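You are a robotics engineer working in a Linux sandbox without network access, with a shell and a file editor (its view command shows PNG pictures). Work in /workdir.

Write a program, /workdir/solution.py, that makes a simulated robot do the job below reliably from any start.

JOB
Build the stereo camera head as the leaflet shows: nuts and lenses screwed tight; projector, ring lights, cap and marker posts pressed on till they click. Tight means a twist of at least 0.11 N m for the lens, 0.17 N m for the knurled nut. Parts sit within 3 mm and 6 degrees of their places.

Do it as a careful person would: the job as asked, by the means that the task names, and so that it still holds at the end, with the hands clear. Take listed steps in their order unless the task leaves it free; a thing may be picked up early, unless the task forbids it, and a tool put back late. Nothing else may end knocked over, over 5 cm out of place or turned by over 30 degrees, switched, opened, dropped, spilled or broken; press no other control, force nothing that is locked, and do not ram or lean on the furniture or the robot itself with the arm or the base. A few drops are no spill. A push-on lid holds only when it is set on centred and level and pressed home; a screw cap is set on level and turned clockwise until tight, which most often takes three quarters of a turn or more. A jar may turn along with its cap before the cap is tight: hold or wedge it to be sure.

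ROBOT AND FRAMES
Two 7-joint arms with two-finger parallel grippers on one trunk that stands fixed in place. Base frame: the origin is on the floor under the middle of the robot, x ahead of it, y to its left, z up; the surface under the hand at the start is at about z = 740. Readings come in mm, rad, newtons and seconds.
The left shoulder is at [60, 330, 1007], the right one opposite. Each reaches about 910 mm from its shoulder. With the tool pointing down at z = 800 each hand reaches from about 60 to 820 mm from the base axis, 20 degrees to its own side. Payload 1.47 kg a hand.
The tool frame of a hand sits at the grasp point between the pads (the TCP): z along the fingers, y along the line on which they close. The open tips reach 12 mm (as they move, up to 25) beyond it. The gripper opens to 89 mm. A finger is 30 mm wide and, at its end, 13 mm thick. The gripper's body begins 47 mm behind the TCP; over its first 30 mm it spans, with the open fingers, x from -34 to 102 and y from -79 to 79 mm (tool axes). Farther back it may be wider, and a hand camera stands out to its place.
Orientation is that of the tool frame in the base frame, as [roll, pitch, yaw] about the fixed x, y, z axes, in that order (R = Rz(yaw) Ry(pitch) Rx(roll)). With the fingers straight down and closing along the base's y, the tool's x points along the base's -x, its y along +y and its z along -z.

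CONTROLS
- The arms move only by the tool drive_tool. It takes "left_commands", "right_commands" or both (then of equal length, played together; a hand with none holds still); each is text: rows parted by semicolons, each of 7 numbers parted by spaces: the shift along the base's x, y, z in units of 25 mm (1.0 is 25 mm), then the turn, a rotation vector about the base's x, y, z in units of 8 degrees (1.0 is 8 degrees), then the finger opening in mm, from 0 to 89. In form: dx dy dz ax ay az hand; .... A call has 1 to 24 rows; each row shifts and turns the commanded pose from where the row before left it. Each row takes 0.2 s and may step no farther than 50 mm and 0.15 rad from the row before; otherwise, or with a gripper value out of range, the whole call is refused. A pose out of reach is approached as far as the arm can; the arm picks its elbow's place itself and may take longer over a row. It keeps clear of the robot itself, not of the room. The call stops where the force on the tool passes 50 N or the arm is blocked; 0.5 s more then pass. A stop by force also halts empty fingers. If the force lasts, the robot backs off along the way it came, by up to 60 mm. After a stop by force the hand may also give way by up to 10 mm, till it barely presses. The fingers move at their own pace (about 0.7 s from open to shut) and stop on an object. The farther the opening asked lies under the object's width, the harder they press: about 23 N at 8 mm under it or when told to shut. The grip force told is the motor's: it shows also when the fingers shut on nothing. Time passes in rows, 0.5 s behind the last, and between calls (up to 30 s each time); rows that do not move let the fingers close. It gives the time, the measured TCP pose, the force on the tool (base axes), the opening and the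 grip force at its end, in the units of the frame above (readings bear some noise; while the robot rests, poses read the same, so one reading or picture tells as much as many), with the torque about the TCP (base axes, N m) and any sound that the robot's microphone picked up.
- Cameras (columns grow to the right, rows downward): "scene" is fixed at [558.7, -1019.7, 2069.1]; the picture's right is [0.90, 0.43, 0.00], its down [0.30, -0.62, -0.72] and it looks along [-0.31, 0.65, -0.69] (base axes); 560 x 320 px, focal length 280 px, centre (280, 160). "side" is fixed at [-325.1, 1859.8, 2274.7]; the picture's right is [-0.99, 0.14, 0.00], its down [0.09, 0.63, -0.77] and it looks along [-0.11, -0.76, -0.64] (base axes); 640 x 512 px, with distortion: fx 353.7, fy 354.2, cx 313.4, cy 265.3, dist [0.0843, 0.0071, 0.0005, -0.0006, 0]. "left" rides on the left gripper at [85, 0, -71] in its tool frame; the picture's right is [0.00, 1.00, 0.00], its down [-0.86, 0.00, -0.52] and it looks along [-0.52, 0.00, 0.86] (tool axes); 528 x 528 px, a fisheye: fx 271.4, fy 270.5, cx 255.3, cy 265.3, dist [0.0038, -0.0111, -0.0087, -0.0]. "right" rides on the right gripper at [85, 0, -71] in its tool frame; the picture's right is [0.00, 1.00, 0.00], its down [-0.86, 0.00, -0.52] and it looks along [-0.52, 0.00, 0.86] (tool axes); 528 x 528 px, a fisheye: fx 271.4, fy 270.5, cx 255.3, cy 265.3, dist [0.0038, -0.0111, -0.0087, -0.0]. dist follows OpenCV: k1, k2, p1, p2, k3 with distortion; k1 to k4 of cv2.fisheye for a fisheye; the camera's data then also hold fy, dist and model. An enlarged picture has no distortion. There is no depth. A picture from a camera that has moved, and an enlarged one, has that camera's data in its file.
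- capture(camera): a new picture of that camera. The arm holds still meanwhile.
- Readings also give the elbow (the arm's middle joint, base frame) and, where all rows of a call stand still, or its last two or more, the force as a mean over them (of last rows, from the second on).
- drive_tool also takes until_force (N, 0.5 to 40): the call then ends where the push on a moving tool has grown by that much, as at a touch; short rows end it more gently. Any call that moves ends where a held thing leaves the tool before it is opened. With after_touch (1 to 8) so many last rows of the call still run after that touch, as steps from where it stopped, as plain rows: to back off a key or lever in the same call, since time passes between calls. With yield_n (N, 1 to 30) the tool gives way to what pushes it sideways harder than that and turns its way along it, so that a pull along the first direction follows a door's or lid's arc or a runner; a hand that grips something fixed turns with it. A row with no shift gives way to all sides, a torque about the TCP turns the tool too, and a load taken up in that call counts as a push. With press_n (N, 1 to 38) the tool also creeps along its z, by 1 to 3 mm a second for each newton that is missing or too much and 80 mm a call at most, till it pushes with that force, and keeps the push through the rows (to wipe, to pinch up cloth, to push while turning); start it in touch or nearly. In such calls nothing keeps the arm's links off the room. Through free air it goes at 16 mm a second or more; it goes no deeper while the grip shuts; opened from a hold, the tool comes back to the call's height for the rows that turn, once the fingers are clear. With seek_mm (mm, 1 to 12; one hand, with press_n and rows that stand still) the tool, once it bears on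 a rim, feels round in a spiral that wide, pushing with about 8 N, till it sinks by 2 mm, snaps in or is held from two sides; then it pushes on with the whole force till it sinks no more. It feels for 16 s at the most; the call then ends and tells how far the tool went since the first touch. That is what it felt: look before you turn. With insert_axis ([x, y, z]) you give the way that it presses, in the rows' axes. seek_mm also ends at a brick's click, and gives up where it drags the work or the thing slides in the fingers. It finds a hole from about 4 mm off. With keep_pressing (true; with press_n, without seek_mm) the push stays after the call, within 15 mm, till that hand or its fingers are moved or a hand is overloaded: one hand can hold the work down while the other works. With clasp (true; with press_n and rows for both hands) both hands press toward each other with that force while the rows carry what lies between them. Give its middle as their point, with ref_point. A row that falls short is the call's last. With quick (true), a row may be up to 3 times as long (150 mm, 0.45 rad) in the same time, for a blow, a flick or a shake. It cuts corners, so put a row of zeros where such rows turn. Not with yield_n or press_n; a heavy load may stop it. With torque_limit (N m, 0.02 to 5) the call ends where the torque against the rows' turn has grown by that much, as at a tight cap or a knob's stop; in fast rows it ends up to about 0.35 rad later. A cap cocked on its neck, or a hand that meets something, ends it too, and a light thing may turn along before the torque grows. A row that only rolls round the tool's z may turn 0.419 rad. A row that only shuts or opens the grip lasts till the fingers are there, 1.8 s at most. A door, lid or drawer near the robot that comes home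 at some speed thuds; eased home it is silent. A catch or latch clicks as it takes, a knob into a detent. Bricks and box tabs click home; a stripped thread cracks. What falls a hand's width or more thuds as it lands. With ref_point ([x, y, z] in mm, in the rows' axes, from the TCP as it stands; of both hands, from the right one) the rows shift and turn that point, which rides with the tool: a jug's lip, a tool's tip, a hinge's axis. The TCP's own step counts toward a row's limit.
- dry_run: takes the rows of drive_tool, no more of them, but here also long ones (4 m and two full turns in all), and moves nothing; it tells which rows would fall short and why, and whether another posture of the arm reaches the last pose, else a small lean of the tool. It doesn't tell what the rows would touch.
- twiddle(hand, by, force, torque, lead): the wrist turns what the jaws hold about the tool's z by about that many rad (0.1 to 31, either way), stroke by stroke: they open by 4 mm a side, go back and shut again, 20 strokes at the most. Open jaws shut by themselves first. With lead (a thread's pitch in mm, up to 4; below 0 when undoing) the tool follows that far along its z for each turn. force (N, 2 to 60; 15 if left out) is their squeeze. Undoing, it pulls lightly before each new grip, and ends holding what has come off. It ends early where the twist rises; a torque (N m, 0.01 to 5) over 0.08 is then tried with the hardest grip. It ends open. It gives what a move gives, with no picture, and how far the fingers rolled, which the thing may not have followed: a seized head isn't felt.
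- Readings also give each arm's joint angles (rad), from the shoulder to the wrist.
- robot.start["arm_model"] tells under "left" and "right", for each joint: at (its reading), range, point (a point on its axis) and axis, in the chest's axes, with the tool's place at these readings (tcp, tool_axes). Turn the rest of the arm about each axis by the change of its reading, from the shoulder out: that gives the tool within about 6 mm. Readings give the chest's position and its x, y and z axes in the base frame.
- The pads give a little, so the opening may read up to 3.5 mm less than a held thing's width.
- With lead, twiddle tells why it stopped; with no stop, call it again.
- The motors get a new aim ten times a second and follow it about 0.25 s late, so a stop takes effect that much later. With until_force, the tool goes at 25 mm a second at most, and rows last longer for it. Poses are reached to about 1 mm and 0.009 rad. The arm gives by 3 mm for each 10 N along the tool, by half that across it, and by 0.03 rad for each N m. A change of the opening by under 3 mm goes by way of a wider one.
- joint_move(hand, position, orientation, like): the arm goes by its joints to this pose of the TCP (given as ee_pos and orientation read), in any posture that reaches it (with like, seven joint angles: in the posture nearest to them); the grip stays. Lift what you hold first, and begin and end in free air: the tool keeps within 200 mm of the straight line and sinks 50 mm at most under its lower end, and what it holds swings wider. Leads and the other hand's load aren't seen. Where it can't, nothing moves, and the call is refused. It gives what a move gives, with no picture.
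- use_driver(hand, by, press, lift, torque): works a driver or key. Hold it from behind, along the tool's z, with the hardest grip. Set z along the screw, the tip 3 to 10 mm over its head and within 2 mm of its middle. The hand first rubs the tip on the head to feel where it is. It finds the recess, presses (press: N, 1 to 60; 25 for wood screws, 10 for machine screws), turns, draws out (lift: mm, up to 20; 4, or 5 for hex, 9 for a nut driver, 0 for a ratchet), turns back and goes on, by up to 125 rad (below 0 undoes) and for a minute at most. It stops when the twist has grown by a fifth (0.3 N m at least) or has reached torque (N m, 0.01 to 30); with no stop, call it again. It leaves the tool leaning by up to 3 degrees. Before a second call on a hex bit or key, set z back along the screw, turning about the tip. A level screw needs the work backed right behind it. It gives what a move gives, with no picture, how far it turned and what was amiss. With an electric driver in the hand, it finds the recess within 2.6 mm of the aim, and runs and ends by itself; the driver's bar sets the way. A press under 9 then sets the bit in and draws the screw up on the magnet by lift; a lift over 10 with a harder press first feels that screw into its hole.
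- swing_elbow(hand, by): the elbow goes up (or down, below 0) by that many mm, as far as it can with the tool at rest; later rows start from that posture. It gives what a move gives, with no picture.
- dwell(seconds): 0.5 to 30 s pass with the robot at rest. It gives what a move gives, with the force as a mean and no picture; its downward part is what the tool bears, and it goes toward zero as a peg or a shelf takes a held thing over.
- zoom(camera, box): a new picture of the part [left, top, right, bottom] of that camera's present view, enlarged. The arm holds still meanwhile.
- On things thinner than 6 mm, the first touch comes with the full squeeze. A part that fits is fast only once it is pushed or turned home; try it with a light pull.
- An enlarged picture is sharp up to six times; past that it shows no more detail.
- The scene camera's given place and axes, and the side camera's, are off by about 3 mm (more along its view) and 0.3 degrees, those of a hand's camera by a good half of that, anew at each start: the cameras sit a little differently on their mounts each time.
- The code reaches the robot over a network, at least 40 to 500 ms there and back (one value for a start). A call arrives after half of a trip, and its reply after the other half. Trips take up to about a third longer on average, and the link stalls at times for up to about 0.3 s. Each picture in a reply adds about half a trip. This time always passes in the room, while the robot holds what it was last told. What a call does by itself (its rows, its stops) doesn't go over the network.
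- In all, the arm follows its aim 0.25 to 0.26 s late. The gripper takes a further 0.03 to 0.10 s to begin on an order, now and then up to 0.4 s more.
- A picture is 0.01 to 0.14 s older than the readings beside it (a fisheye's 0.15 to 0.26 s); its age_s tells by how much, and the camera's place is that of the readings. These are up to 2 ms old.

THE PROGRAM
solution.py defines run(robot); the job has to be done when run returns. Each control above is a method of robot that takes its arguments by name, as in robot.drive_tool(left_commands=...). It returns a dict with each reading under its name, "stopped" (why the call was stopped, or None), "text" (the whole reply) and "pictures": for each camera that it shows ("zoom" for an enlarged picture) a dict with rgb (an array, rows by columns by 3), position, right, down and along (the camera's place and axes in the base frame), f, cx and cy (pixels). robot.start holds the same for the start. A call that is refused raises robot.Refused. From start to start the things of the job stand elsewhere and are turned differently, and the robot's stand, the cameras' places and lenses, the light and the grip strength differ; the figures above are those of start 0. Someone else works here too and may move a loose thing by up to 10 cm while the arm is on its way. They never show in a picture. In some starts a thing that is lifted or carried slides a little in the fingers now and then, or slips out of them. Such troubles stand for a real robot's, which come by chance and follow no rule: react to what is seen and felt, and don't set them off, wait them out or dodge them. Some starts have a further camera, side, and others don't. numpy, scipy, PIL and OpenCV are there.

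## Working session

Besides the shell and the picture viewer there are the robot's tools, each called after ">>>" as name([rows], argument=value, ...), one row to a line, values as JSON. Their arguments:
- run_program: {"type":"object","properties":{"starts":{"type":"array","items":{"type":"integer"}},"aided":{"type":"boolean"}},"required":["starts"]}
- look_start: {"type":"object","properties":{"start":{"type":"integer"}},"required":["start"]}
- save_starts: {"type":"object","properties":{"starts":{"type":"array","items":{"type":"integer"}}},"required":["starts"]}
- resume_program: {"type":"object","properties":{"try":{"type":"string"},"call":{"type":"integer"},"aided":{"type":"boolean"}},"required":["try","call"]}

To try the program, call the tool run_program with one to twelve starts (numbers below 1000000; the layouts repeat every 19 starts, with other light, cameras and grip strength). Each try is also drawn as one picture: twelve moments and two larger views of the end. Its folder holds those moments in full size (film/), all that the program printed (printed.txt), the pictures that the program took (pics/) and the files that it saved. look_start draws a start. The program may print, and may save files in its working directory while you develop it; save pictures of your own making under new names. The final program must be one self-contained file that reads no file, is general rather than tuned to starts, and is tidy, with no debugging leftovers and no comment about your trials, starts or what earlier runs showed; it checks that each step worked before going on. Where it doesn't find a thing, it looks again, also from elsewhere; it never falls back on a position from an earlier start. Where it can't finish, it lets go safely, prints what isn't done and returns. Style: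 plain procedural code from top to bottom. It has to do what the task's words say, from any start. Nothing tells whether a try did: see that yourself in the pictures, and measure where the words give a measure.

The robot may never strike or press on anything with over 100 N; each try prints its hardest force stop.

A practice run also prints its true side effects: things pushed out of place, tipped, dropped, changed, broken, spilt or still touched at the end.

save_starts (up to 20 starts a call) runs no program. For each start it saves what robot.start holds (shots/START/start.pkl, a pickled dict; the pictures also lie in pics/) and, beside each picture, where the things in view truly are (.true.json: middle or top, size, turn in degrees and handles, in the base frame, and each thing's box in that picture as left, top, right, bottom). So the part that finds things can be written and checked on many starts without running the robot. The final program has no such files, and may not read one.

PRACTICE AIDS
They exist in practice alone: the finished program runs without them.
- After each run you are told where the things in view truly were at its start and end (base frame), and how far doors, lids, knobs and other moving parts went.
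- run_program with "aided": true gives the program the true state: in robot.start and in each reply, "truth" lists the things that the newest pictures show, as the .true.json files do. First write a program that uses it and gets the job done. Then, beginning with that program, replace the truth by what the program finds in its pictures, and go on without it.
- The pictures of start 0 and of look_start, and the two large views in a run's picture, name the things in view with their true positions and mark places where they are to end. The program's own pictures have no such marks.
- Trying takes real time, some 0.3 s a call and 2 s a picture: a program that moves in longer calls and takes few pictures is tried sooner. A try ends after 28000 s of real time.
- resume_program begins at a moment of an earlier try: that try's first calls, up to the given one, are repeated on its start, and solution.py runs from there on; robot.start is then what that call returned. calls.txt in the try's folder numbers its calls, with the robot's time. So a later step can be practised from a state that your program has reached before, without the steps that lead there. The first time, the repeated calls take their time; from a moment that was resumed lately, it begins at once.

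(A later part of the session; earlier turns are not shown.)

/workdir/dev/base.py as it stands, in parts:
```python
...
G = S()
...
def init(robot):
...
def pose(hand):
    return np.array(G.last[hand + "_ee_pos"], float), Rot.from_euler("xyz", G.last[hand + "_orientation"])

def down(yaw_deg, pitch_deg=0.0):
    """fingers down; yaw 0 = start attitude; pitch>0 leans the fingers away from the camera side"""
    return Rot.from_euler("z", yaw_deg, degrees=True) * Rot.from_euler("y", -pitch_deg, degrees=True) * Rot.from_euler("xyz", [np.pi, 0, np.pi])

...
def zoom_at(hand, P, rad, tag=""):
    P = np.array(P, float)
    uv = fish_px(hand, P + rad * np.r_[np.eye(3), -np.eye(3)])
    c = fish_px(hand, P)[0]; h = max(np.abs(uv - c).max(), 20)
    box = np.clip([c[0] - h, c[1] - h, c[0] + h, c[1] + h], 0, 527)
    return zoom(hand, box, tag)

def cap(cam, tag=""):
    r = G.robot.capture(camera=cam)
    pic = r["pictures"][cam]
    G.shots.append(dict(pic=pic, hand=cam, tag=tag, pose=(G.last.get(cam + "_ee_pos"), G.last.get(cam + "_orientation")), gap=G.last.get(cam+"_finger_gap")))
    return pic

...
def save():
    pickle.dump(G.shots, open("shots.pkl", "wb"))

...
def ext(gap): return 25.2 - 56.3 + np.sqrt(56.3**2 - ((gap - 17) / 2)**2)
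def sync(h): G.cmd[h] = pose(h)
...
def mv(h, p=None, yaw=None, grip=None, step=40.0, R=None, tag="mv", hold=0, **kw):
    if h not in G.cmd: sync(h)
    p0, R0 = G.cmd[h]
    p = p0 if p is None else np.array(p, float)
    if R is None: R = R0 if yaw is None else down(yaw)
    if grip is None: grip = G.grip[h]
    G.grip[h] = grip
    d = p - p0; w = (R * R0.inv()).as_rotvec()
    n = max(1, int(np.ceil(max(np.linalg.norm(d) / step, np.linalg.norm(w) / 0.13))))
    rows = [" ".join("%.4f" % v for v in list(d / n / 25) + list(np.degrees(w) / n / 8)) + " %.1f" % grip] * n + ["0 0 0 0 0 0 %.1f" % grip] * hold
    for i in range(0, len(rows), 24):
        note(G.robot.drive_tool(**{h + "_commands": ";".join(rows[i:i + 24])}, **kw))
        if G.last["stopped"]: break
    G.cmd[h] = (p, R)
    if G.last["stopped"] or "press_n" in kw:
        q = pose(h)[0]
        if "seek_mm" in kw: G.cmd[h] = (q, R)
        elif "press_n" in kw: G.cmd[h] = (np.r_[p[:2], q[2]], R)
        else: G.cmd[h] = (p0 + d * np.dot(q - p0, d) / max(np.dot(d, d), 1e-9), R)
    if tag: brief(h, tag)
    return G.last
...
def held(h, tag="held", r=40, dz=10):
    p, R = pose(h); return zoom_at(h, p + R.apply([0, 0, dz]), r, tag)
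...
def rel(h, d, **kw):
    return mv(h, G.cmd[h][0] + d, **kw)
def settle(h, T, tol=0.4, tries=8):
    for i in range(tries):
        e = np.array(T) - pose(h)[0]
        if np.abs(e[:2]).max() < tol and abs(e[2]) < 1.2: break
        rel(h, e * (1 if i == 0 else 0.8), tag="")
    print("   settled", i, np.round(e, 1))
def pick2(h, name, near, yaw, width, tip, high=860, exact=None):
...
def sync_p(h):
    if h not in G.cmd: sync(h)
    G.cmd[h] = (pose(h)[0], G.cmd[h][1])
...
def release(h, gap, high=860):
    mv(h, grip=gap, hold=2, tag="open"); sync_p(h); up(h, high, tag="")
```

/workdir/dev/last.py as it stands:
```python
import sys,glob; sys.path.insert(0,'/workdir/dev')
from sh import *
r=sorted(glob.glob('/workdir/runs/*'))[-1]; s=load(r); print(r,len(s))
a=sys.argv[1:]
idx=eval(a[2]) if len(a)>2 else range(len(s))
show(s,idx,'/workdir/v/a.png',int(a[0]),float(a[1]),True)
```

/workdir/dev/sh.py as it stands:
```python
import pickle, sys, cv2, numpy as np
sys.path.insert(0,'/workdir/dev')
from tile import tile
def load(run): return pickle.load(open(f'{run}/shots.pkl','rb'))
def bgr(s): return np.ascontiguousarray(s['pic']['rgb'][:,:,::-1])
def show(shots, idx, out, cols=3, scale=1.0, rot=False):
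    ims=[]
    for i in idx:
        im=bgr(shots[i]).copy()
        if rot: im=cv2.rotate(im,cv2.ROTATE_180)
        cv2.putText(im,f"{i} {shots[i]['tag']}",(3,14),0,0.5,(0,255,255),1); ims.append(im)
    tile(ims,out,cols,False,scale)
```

View /workdir/v/a.png

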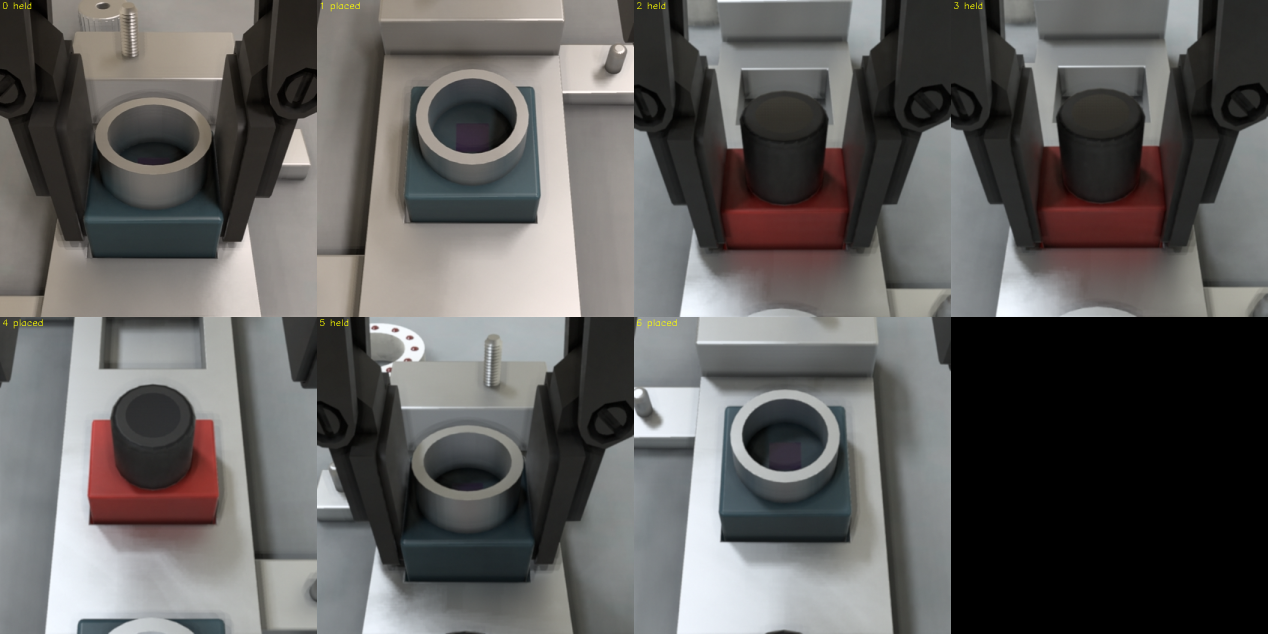

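```bash
cd /workdir; cat >> dev/base.py <<'EOF'

def seek(h, off, xy, rim, yaw, high=860, force=10, mm=4, bias=(0, 0, 0), tol=0.8):
    R = down(yaw); T = np.r_[xy, 740 + rim] - R.apply(off)
    sync_p(h); mv(h, [T[0], T[1], high], yaw, tag=""); mv(h, T + [0, 0, 6], tag="")
    settle(h, T + [0, 0, 3.0] + bias, tol, 4)
    mv(h, press_n=force, seek_mm=mm, hold=2, tag="seek"); print("   rel", np.round(pose(h)[0] - T, 1))
    return T
def things(*names):
    print([(t['name'], t['centre'], t['yaw'], t['tilt']) for t in G.robot.capture(camera="scene")["truth"] if t['name'] in names])
def init2(robot):
    init(robot)
    for h in ("left", "right"):
        sync(h); G.grip[h] = G.last[h + "_finger_gap"]
EOF
cat dev/base.py > solution.py; cat >> solution.py <<'EOF'
def run(robot):
    init2(robot)
    h="left"
    R=down(90,25); print(R.as_matrix().round(2))
    z=R.apply([0,0,1]); 
    tip=np.array([738.5,20,741.5+15*np.sin(np.radians(25))]); T=tip-z*ext(58)
    mv(h,T+[-30,0,90],R=R,grip=76)
    mv(h,T+[0,0,20]); settle(h,T+[0,0,15],1.0)
    rel(h,[0,0,-15],step=5,until_force=8); settle(h,T,1.0)
    mv(h,grip=0,hold=3,tag="shut"); held(h,r=60)
    rel(h,[0,0,15]); mv(h,hold=4); print(G.last["left_mean force"]); held(h,r=60); things("face plate")
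    rel(h,[-45,40,0]); rel(h,[0,0,-20],step=3,until_force=4)
    release(h,76,830); things("face plate")
    off=pick2(h,"face plate",[694,53],90,58,1.5,high=830)
    mv(h,hold=5); print(G.last["left_mean force"]); held(h,r=110); cap(h)
    T=seek(h,off,[595,-10],58,90,high=830); held(h,r=60)
    things("face plate")
    mv(h,press_n=10,seek_mm=3,hold=2,tag="seek"); print("   rel", np.round(pose(h)[0] - T, 1))
    things("face plate")
    release(h,76); zoom_at(h,[595,-10,780],120,"placed")
    things("face plate")
    save()
EOF
```

```text
(no output)
```

>>> resume_program(try="009_start0", call=86, aided=true)

```text
start 0: the program ran to its end; ended at 229 s after 61 calls; force stops 0; side effects: none; picture: runs/010_start0/film.png
truly, at the start (base frame, mm): face plate middle [738.0, 13.0, 744.0], turned -90.0 degrees; camera module middle [699.0, 272.0, 761.0], turned 164.0 degrees; camera module middle [553.0, -229.0, 761.0], turned 30.0 degrees; dot projector middle [468.0, 179.0, 765.0], turned 91.0 degrees; diffuser cap middle [429.0, 112.0, 746.0], turned 123.0 degrees; lens middle [523.0, 299.0, 759.0], turned -42.0 degrees; ring light middle [545.0, 182.0, 747.0], turned -178.0 degrees; knurled nut middle [610.0, 293.0, 748.0], turned -43.0 degrees; lens middle [575.0, -403.0, 759.0], turned 93.0 degrees; ring light middle [741.0, -201.0, 747.0], turned 48.0 degrees; knurled nut middle [621.0, -211.0, 748.0], turned 160.0 degrees; marker post middle [460.0, 50.0, 789.0], turned 90.0 degrees; marker post middle [460.0, -10.0, 789.0], turned 90.0 degrees; marker post middle [460.0, -70.0, 789.0], turned 90.0 degrees; stereo head body middle [595.0, -10.0, 767.0], turned -90.0 degrees
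truly, at the end (base frame, mm): face plate middle [755.0, 10.0, 744.0], turned -92.0 degrees; camera module middle [595.0, 55.0, 769.0], turned -180.0 degrees; camera module middle [595.0, -73.0, 769.0], turned 0.0 degrees; dot projector middle [595.0, -10.0, 773.0], turned 90.0 degrees; diffuser cap middle [429.0, 112.0, 746.0], turned 123.0 degrees; lens middle [523.0, 299.0, 759.0], turned -42.0 degrees; ring light middle [545.0, 182.0, 747.0], turned -178.0 degrees; knurled nut middle [610.0, 293.0, 748.0], turned -43.0 degrees; lens middle [575.0, -403.0, 759.0], turned 93.0 degrees; ring light middle [741.0, -201.0, 747.0], turned 48.0 degrees; knurled nut middle [621.0, -211.0, 748.0], turned 160.0 degrees; marker post middle [460.0, 50.0, 789.0], turned 90.0 degrees; marker post middle [460.0, -10.0, 789.0], turned 90.0 degrees; marker post middle [460.0, -70.0, 789.0], turned 90.0 degrees; stereo head body middle [595.0, -10.0, 767.0], turned -90.0 degrees; red plug middle [445.0, -518.0, 747.0], turned 0.0 degrees
 T[0.04, -0.01, -0.02] gap 76.3/0.1 J7 -1.129 {'left hand out of reach, approached as far as the arm can': 'row 11 (row 11: the arm is stretched; short by 20.0 mm and 0.035 rad)'}
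125 mv l [676.5  52.7 856.7] F[-0.3, 0.3, 0.5] T[-0.03, -0.01, 0.01] gap 76.1/0.1 J7 -1.129 {'left hand out of reach, approached as far as the arm can': 'row 1 (row 1: the arm is stretched; short by 29.0 mm and 0.0 rad)'}
   settled 7 [ 60.3 -38.1 -63.3]
136 mv l [679.9  50.6 828.4] F[0.2, 0.4, -0.3] T[0.01, 0.0, -0.01] gap 76.2/0.0 J7 -1.154 
   settled 7 [ 56.2 -36.8 -52.3]
146 shut l [682.3  47.6 818.2] F[-0.1, -0.7, 0.2] T[0.0, -0.02, -0.02] gap 0.2/18.5 J7 -1.148 
149 mv l [682.9  47.4 834.1] F[-0.3, -0.9, 0.7] T[-0.03, 0.0, -0.01] gap 0.2/18.9 J7 -1.159 
151 mv l [682.5  47.4 833.3] F[0.2, -0.6, -0.6] T[0.01, -0.03, 0.0] gap 0.2/19.2 J7 -1.159 
[-0.12, 0.11, -0.2]
[('face plate', [738.0, 13.0, 744.0], -90.0, 0)]
155 mv l [638.6  86.8 833.8] F[-0.2, 0.9, 0.6] T[0.0, -0.02, -0.03] gap 0.2/18.6 J7 -1.133 
158 mv l [641.4  85.8 812.6] F[-0.2, 1.1, -1.0] T[-0.01, -0.02, -0.01] gap 0.2/18.7 J7 -1.124 
160 open l [641.4  85.8 812.6] F[1.4, -0.6, -0.6] T[-0.04, 0.02, 0.04] gap 75.9/0.0 J7 -1.124 
[('face plate', [738.0, 13.0, 744.0], -90.0, 0)]
   settled 7 [11.4 -6.  -5.3]
179 shut l [727.7  17.9 773.1] F[-2.9, 0.0, 6.8] T[0.11, 0.09, 0.04] gap 0.0/17.0 J7 -1.237 
    face plate [738.  13.] offset [ 1.8  0.  33.6]
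180 lift l [727.1  18.4 789.1] F[0.2, 0.4, 0.3] T[0.04, 0.02, -0.01] gap 0.0/18.0 J7 -1.236 {'stopped': 'stopped in row 3 (left hand): the held thing left the tool; the commanded pose is now the measured one', 'left hand out of reach, approached as far as the arm can': 'row 2 (row 2: the arm is stretched; short by 31.0 mm and 0.0 rad)'}
182 mv l [726.8  18.5 788.1] F[-0.2, -0.4, 0.7] T[-0.02, 0.01, 0.02] gap 0.0/18.1 J7 -1.236 
[0.01, 0.01, 0.06]
   settled 1 [ 0.4 -0.4  0.2]
205 seek l [598.4  -7.1 823.2] F[-6.0, -0.4, 8.4] T[0.0, 0.15, -0.01] gap 0.0/18.2 J7 -1.145 {'the left tool went since the first touch': '[2.9, 1.4, 0.0]'}
   rel [ 3.4  1.1 -8.4]
[('face plate', [755.0, 10.0, 744.0], -92.0, 0)]
223 seek l [597.3  -2.4 822.8] F[-4.4, -3.7, 8.4] T[-0.07, 0.11, 0.03] gap 0.0/18.0 J7 -1.14 {'the left tool went since the first touch': '[-1.0, 4.8, -0.4]'}
   rel [ 2.3  5.8 -8.8]
[('face plate', [755.0, 10.0, 744.0], -92.0, 0)]
227 open l [597.   -2.4 822.8] F[-0.7, -0.1, 0.1] T[0.0, -0.02, -0.01] gap 76.5/0.1 J7 -1.138 
[('face plate', [755.0, 10.0, 744.0], -92.0, 0)]
```

```bash
cd /workdir; R=$(ls -d runs/* | tail -1); cut -c1-250 $R/printed.txt | head -14; python3 dev/last.py 3 0.9
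```

```text
[[-0.   -1.   -0.  ]
 [-0.91  0.    0.42]
 [-0.42  0.   -0.91]]
124 mv l [674.   50.6 866.7] F[0.5, 0.0, -0.2] T[0.04, -0.01, -0.02] gap 76.3/0.1 J7 -1.129 {'left hand out of reach, approached as far as the arm can': 'row 11 (row 11: the arm is stretched; short by 20.0 mm and 0.035 rad)'}
125 mv l [676.5  52.7 856.7] F[-0.3, 0.3, 0.5] T[-0.03, -0.01, 0.01] gap 76.1/0.1 J7 -1.129 {'left hand out of reach, approached as far as the arm can': 'row 1 (row 1: the arm is stretched; short by 29.0 mm and 0.0 rad)'}
   settled 7 [ 60.3 -38.1 -63.3]
136 mv l [679.9  50.6 828.4] F[0.2, 0.4, -0.3] T[0.01, 0.0, -0.01] gap 76.2/0.0 J7 -1.154 
   settled 7 [ 56.2 -36.8 -52.3]
146 shut l [682.3  47.6 818.2] F[-0.1, -0.7, 0.2] T[0.0, -0.02, -0.02] gap 0.2/18.5 J7 -1.148 
149 mv l [682.9  47.4 834.1] F[-0.3, -0.9, 0.7] T[-0.03, 0.0, -0.01] gap 0.2/18.9 J7 -1.159 
151 mv l [682.5  47.4 833.3] F[0.2, -0.6, -0.6] T[0.01, -0.03, 0.0] gap 0.2/19.2 J7 -1.159 
[-0.12, 0.11, -0.2]
[('face plate', [738.0, 13.0, 744.0], -90.0, 0)]
155 mv l [638.6  86.8 833.8] F[-0.2, 0.9, 0.6] T[0.0, -0.02, -0.03] gap 0.2/18.6 J7 -1.133 
/workdir/runs/010_start0 6
```

View /workdir/v/a.png

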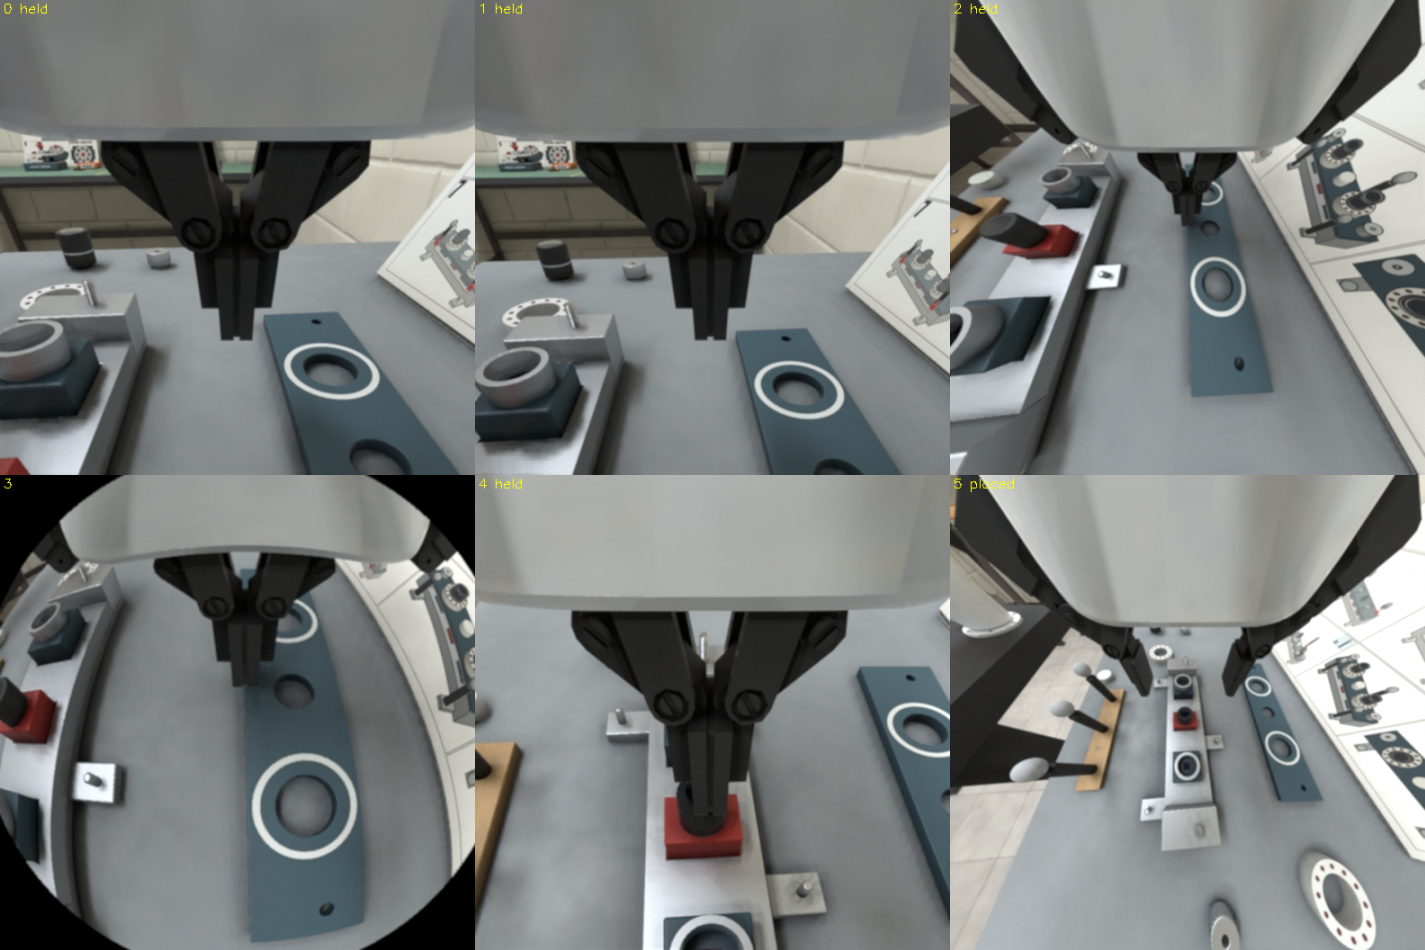

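```bash
cd /workdir; sed -i 's/    if tag: brief(h, tag)/    if tag: brief(h, tag)\n    if "out of reach" in G.last["text"]: print("REACH", G.last["text"][-200:]); raise SystemError/' dev/base.py
cat dev/base.py > solution.py; cat >> solution.py <<'EOF'
def run(robot):
  try:
    init2(robot)
    h="left"
    R=down(90,-25)
    z=R.apply([0,0,1]); 
    tip=np.array([738.5,20,741.5+15*np.sin(np.radians(25))]); T=tip-z*ext(58)
    mv(h,T+[-30,0,90],R=R,grip=76)
    mv(h,T+[0,0,20]); settle(h,T+[0,0,15],1.0,3)
    rel(h,[0,0,-15],step=5,until_force=8); settle(h,T,1.0,3)
    mv(h,grip=0,hold=3,tag="shut"); held(h,r=60)
    rel(h,[0,0,15]); mv(h,hold=4); print(G.last["left_mean force"]); held(h,r=60); things("face plate")
    rel(h,[-45,40,0]); rel(h,[0,0,-20],step=3,until_force=4)
    release(h,76,830); things("face plate")
    off=pick2(h,"face plate",[694,53],90,58,1.5,high=830)
    mv(h,hold=5); print(G.last["left_mean force"]); held(h,r=110); cap(h)
    T=seek(h,off,[595,-10],58,90,high=830); held(h,r=60)
    things("face plate")
    if pose(h)[0][2]-T[2]>-18:
        mv(h,press_n=10,seek_mm=3,hold=2,tag="seek"); print("   rel", np.round(pose(h)[0] - T, 1))
        things("face plate")
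    release(h,76); zoom_at(h,[595,-10,780],120,"placed")
    things("face plate")
  finally:
    save()
EOF
```

```text
(no output)
```

>>> resume_program(try="009_start0", call=86, aided=true)

```text
start 0: the program ran to its end; ended at 212 s after 50 calls; force stops 0; side effects: none; picture: runs/011_start0/film.png
truly, at the start (base frame, mm): face plate middle [738.0, 13.0, 744.0], turned -90.0 degrees; camera module middle [699.0, 272.0, 761.0], turned 164.0 degrees; camera module middle [553.0, -229.0, 761.0], turned 30.0 degrees; dot projector middle [468.0, 179.0, 765.0], turned 91.0 degrees; diffuser cap middle [429.0, 112.0, 746.0], turned 123.0 degrees; lens middle [523.0, 299.0, 759.0], turned -42.0 degrees; ring light middle [545.0, 182.0, 747.0], turned -178.0 degrees; knurled nut middle [610.0, 293.0, 748.0], turned -43.0 degrees; lens middle [575.0, -403.0, 759.0], turned 93.0 degrees; ring light middle [741.0, -201.0, 747.0], turned 48.0 degrees; knurled nut middle [621.0, -211.0, 748.0], turned 160.0 degrees; marker post middle [460.0, 50.0, 789.0], turned 90.0 degrees; marker post middle [460.0, -10.0, 789.0], turned 90.0 degrees; marker post middle [460.0, -70.0, 789.0], turned 90.0 degrees; stereo head body middle [595.0, -10.0, 767.0], turned -90.0 degrees
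truly, at the end (base frame, mm): face plate middle [595.0, -10.0, 782.0], turned -90.0 degrees; camera module middle [595.0, 54.0, 769.0], turned -180.0 degrees; camera module middle [595.0, -74.0, 769.0], turned 0.0 degrees; dot projector middle [595.0, -10.0, 773.0], turned 90.0 degrees; diffuser cap middle [429.0, 112.0, 746.0], turned 123.0 degrees; lens middle [523.0, 299.0, 759.0], turned -42.0 degrees; ring light middle [545.0, 182.0, 747.0], turned -178.0 degrees; knurled nut middle [610.0, 293.0, 748.0], turned -43.0 degrees; lens middle [575.0, -403.0, 759.0], turned 93.0 degrees; ring light middle [741.0, -201.0, 747.0], turned 48.0 degrees; knurled nut middle [621.0, -211.0, 748.0], turned 160.0 degrees; marker post middle [460.0, 50.0, 789.0], turned 90.0 degrees; marker post middle [460.0, -10.0, 789.0], turned 90.0 degrees; marker post middle [460.0, -70.0, 789.0], turned 90.0 degrees; stereo head body middle [595.0, -10.0, 767.0], turned -90.0 degrees; red plug middle [445.0, -518.0, 747.0], turned 0.0 degrees
124 mv l [712.7  26.2 853.5] F[0.2, -0.5, 0.0] T[-0.01, 0.01, 0.02] gap 76.6/0.1 J7 -1.548 
125 mv l [743.3  28.6 784.5] F[0.4, 0.4, -0.2] T[-0.05, 0.02, 0.01] gap 76.6/0.0 J7 -1.527 
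   settled 1 [-0.4  0.1  0.1]
128 mv l [738.   27.7 766.7] F[0.0, 0.0, 0.5] T[0.03, 0.02, 0.0] gap 76.6/0.1 J7 -1.557 
   settled 2 [ 0.  -0.4 -0.5]
132 shut l [738.4  29.4 767.7] F[0.2, 0.2, -0.1] T[0.02, 0.03, 0.0] gap 58.0/23.1 J7 -1.56 
134 mv l [739.3  30.6 782.7] F[-0.3, -0.6, -0.9] T[0.08, 0.0, -0.01] gap 58.0/22.5 J7 -1.548 
135 mv l [739.4  30.4 782.9] F[-0.6, -0.7, -0.7] T[0.01, 0.03, -0.01] gap 58.0/22.6 J7 -1.546 
[0.11, 0.08, -1.52]
[('face plate', [739.0, 14.0, 759.0], -90.0, 0)]
138 mv l [695.5  69.8 783.8] F[0.9, -1.0, -0.2] T[0.06, 0.01, 0.0] gap 58.0/22.9 J7 -1.723 
140 mv l [695.4  70.3 767.7] F[-1.0, -0.1, -1.1] T[-0.09, -0.01, 0.04] gap 58.0/22.8 J7 -1.738 {'stopped': 'stopped in row 7 (left hand): the force on the tool changed by as much as was asked; the commanded pose now li'}
142 open l [695.4  70.3 767.7] F[-0.6, -0.7, -0.1] T[-0.01, 0.0, 0.02] gap 75.7/0.1 J7 -1.738 
[('face plate', [695.0, 54.0, 744.0], -90.0, 0)]
   settled 7 [ 0.3  0.4 -0.1]
158 shut l [694.7  53.5 763.4] F[0.6, 0.2, -0.5] T[-0.06, 0.01, 0.01] gap 58.0/22.5 J7 -1.332 
    face plate [695.  54.] offset [-0.5  0.  23.4]
160 lift l [695.1  54.3 830.6] F[-0.2, -0.5, -1.5] T[0.0, -0.03, 0.0] gap 58.0/22.8 J7 -1.312 
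163 mv l [695.5  54.8 831.1] F[-1.0, 0.4, -0.6] T[0.01, -0.03, 0.0] gap 58.0/22.7 J7 -1.312 
[-0.05, 0.06, -1.61]
   settled 3 [-0.7 -0.3 -1.5]
188 seek l [593.7 -11.1 825.3] F[1.2, 1.0, 10.6] T[0.15, -0.09, -0.03] gap 0.0/18.1 J7 -1.196 {'the left tool went since the first touch': '[-1.5, -0.7, -0.3]'}
   rel [-1.3 -0.6  3.9]
[('face plate', [595.0, -11.0, 796.0], -91.0, 9)]
207 seek l [591.9  -6.7 822.4] F[-3.0, -5.0, 8.8] T[-0.07, -0.01, -0.06] gap 0.0/18.3 J7 -1.21 {'the left tool went since the first touch': '[-1.9, 4.3, -2.9]'}
   rel [-3.1  3.8  1. ]
[('face plate', [596.0, -10.0, 790.0], -90.0, 5)]
210 open l [592.5  -6.6 822.1] F[-0.2, -0.9, -0.7] T[0.01, 0.02, -0.01] gap 76.4/0.1 J7 -1.206 
[('face plate', [595.0, -10.0, 782.0], -90.0, 0)]
```

```bash
cd /workdir; R=$(ls -d runs/* | tail -1); cut -c1-250 $R/printed.txt | head -4; python3 dev/last.py 3 0.8
```

```text
124 mv l [712.7  26.2 853.5] F[0.2, -0.5, 0.0] T[-0.01, 0.01, 0.02] gap 76.6/0.1 J7 -1.548 
125 mv l [743.3  28.6 784.5] F[0.4, 0.4, -0.2] T[-0.05, 0.02, 0.01] gap 76.6/0.0 J7 -1.527 
   settled 1 [-0.4  0.1  0.1]
128 mv l [738.   27.7 766.7] F[0.0, 0.0, 0.5] T[0.03, 0.02, 0.0] gap 76.6/0.1 J7 -1.557 
/workdir/runs/011_start0 6
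```

View /workdir/v/a.png

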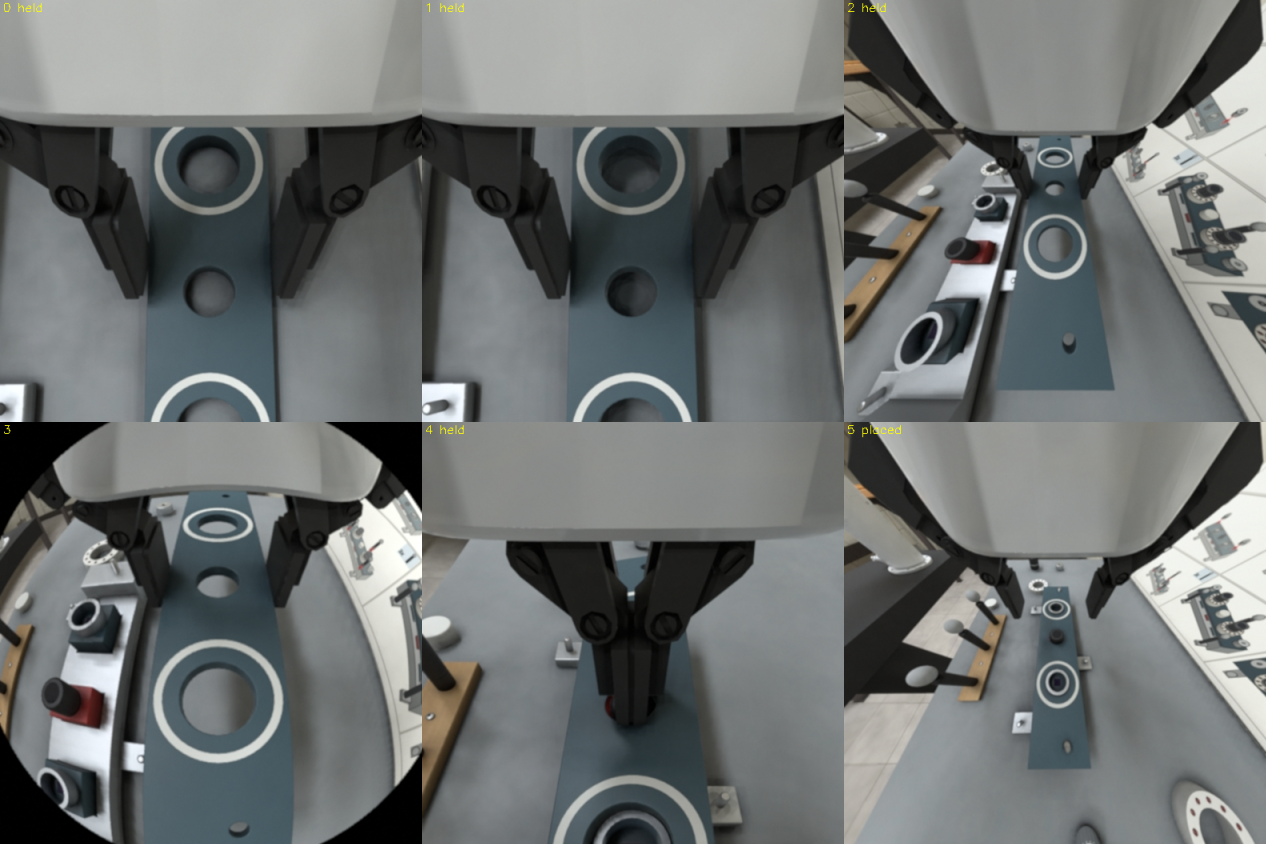

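```bash
cd /workdir; tail -32 runs/011_start0/calls.txt | tr '\n' ';'; sed -i 's/    if tag: brief(h, tag)/    if tag or G.last["stopped"] or "heard" in G.last: brief(h, tag)/' dev/base.py; ls runs/011_start0/film
```

```text
105 143.4 s capture;106 145.3 s drive_tool;107 145.7 s capture;108 147.3 s drive_tool;109 148.5 s drive_tool;110 149.6 s drive_tool;111 150.6 s drive_tool;112 151.7 s drive_tool;113 152.8 s drive_tool;114 153.8 s drive_tool;115 154.9 s drive_tool;116 155.9 s drive_tool;117 157.9 s drive_tool;118 160.1 s drive_tool;119 162.9 s drive_tool;120 163.2 s zoom;121 163.8 s capture;122 165.8 s drive_tool;123 166.9 s drive_tool;124 167.9 s drive_tool;125 169.1 s drive_tool;126 170.1 s drive_tool;127 171.2 s drive_tool;128 188.3 s drive_tool;129 188.7 s zoom;130 189.3 s capture;131 206.6 s drive_tool;132 206.9 s capture;133 209.6 s drive_tool;134 210.7 s drive_tool;135 211.1 s zoom;136 211.6 s capture;00_117s.png
01_124s.png
02_132s.png
03_143s.png
04_152s.png
05_160s.png
06_169s.png
07_188s.png
08_189s.png
09_207s.png
10_212s.png
11_212s.png
```

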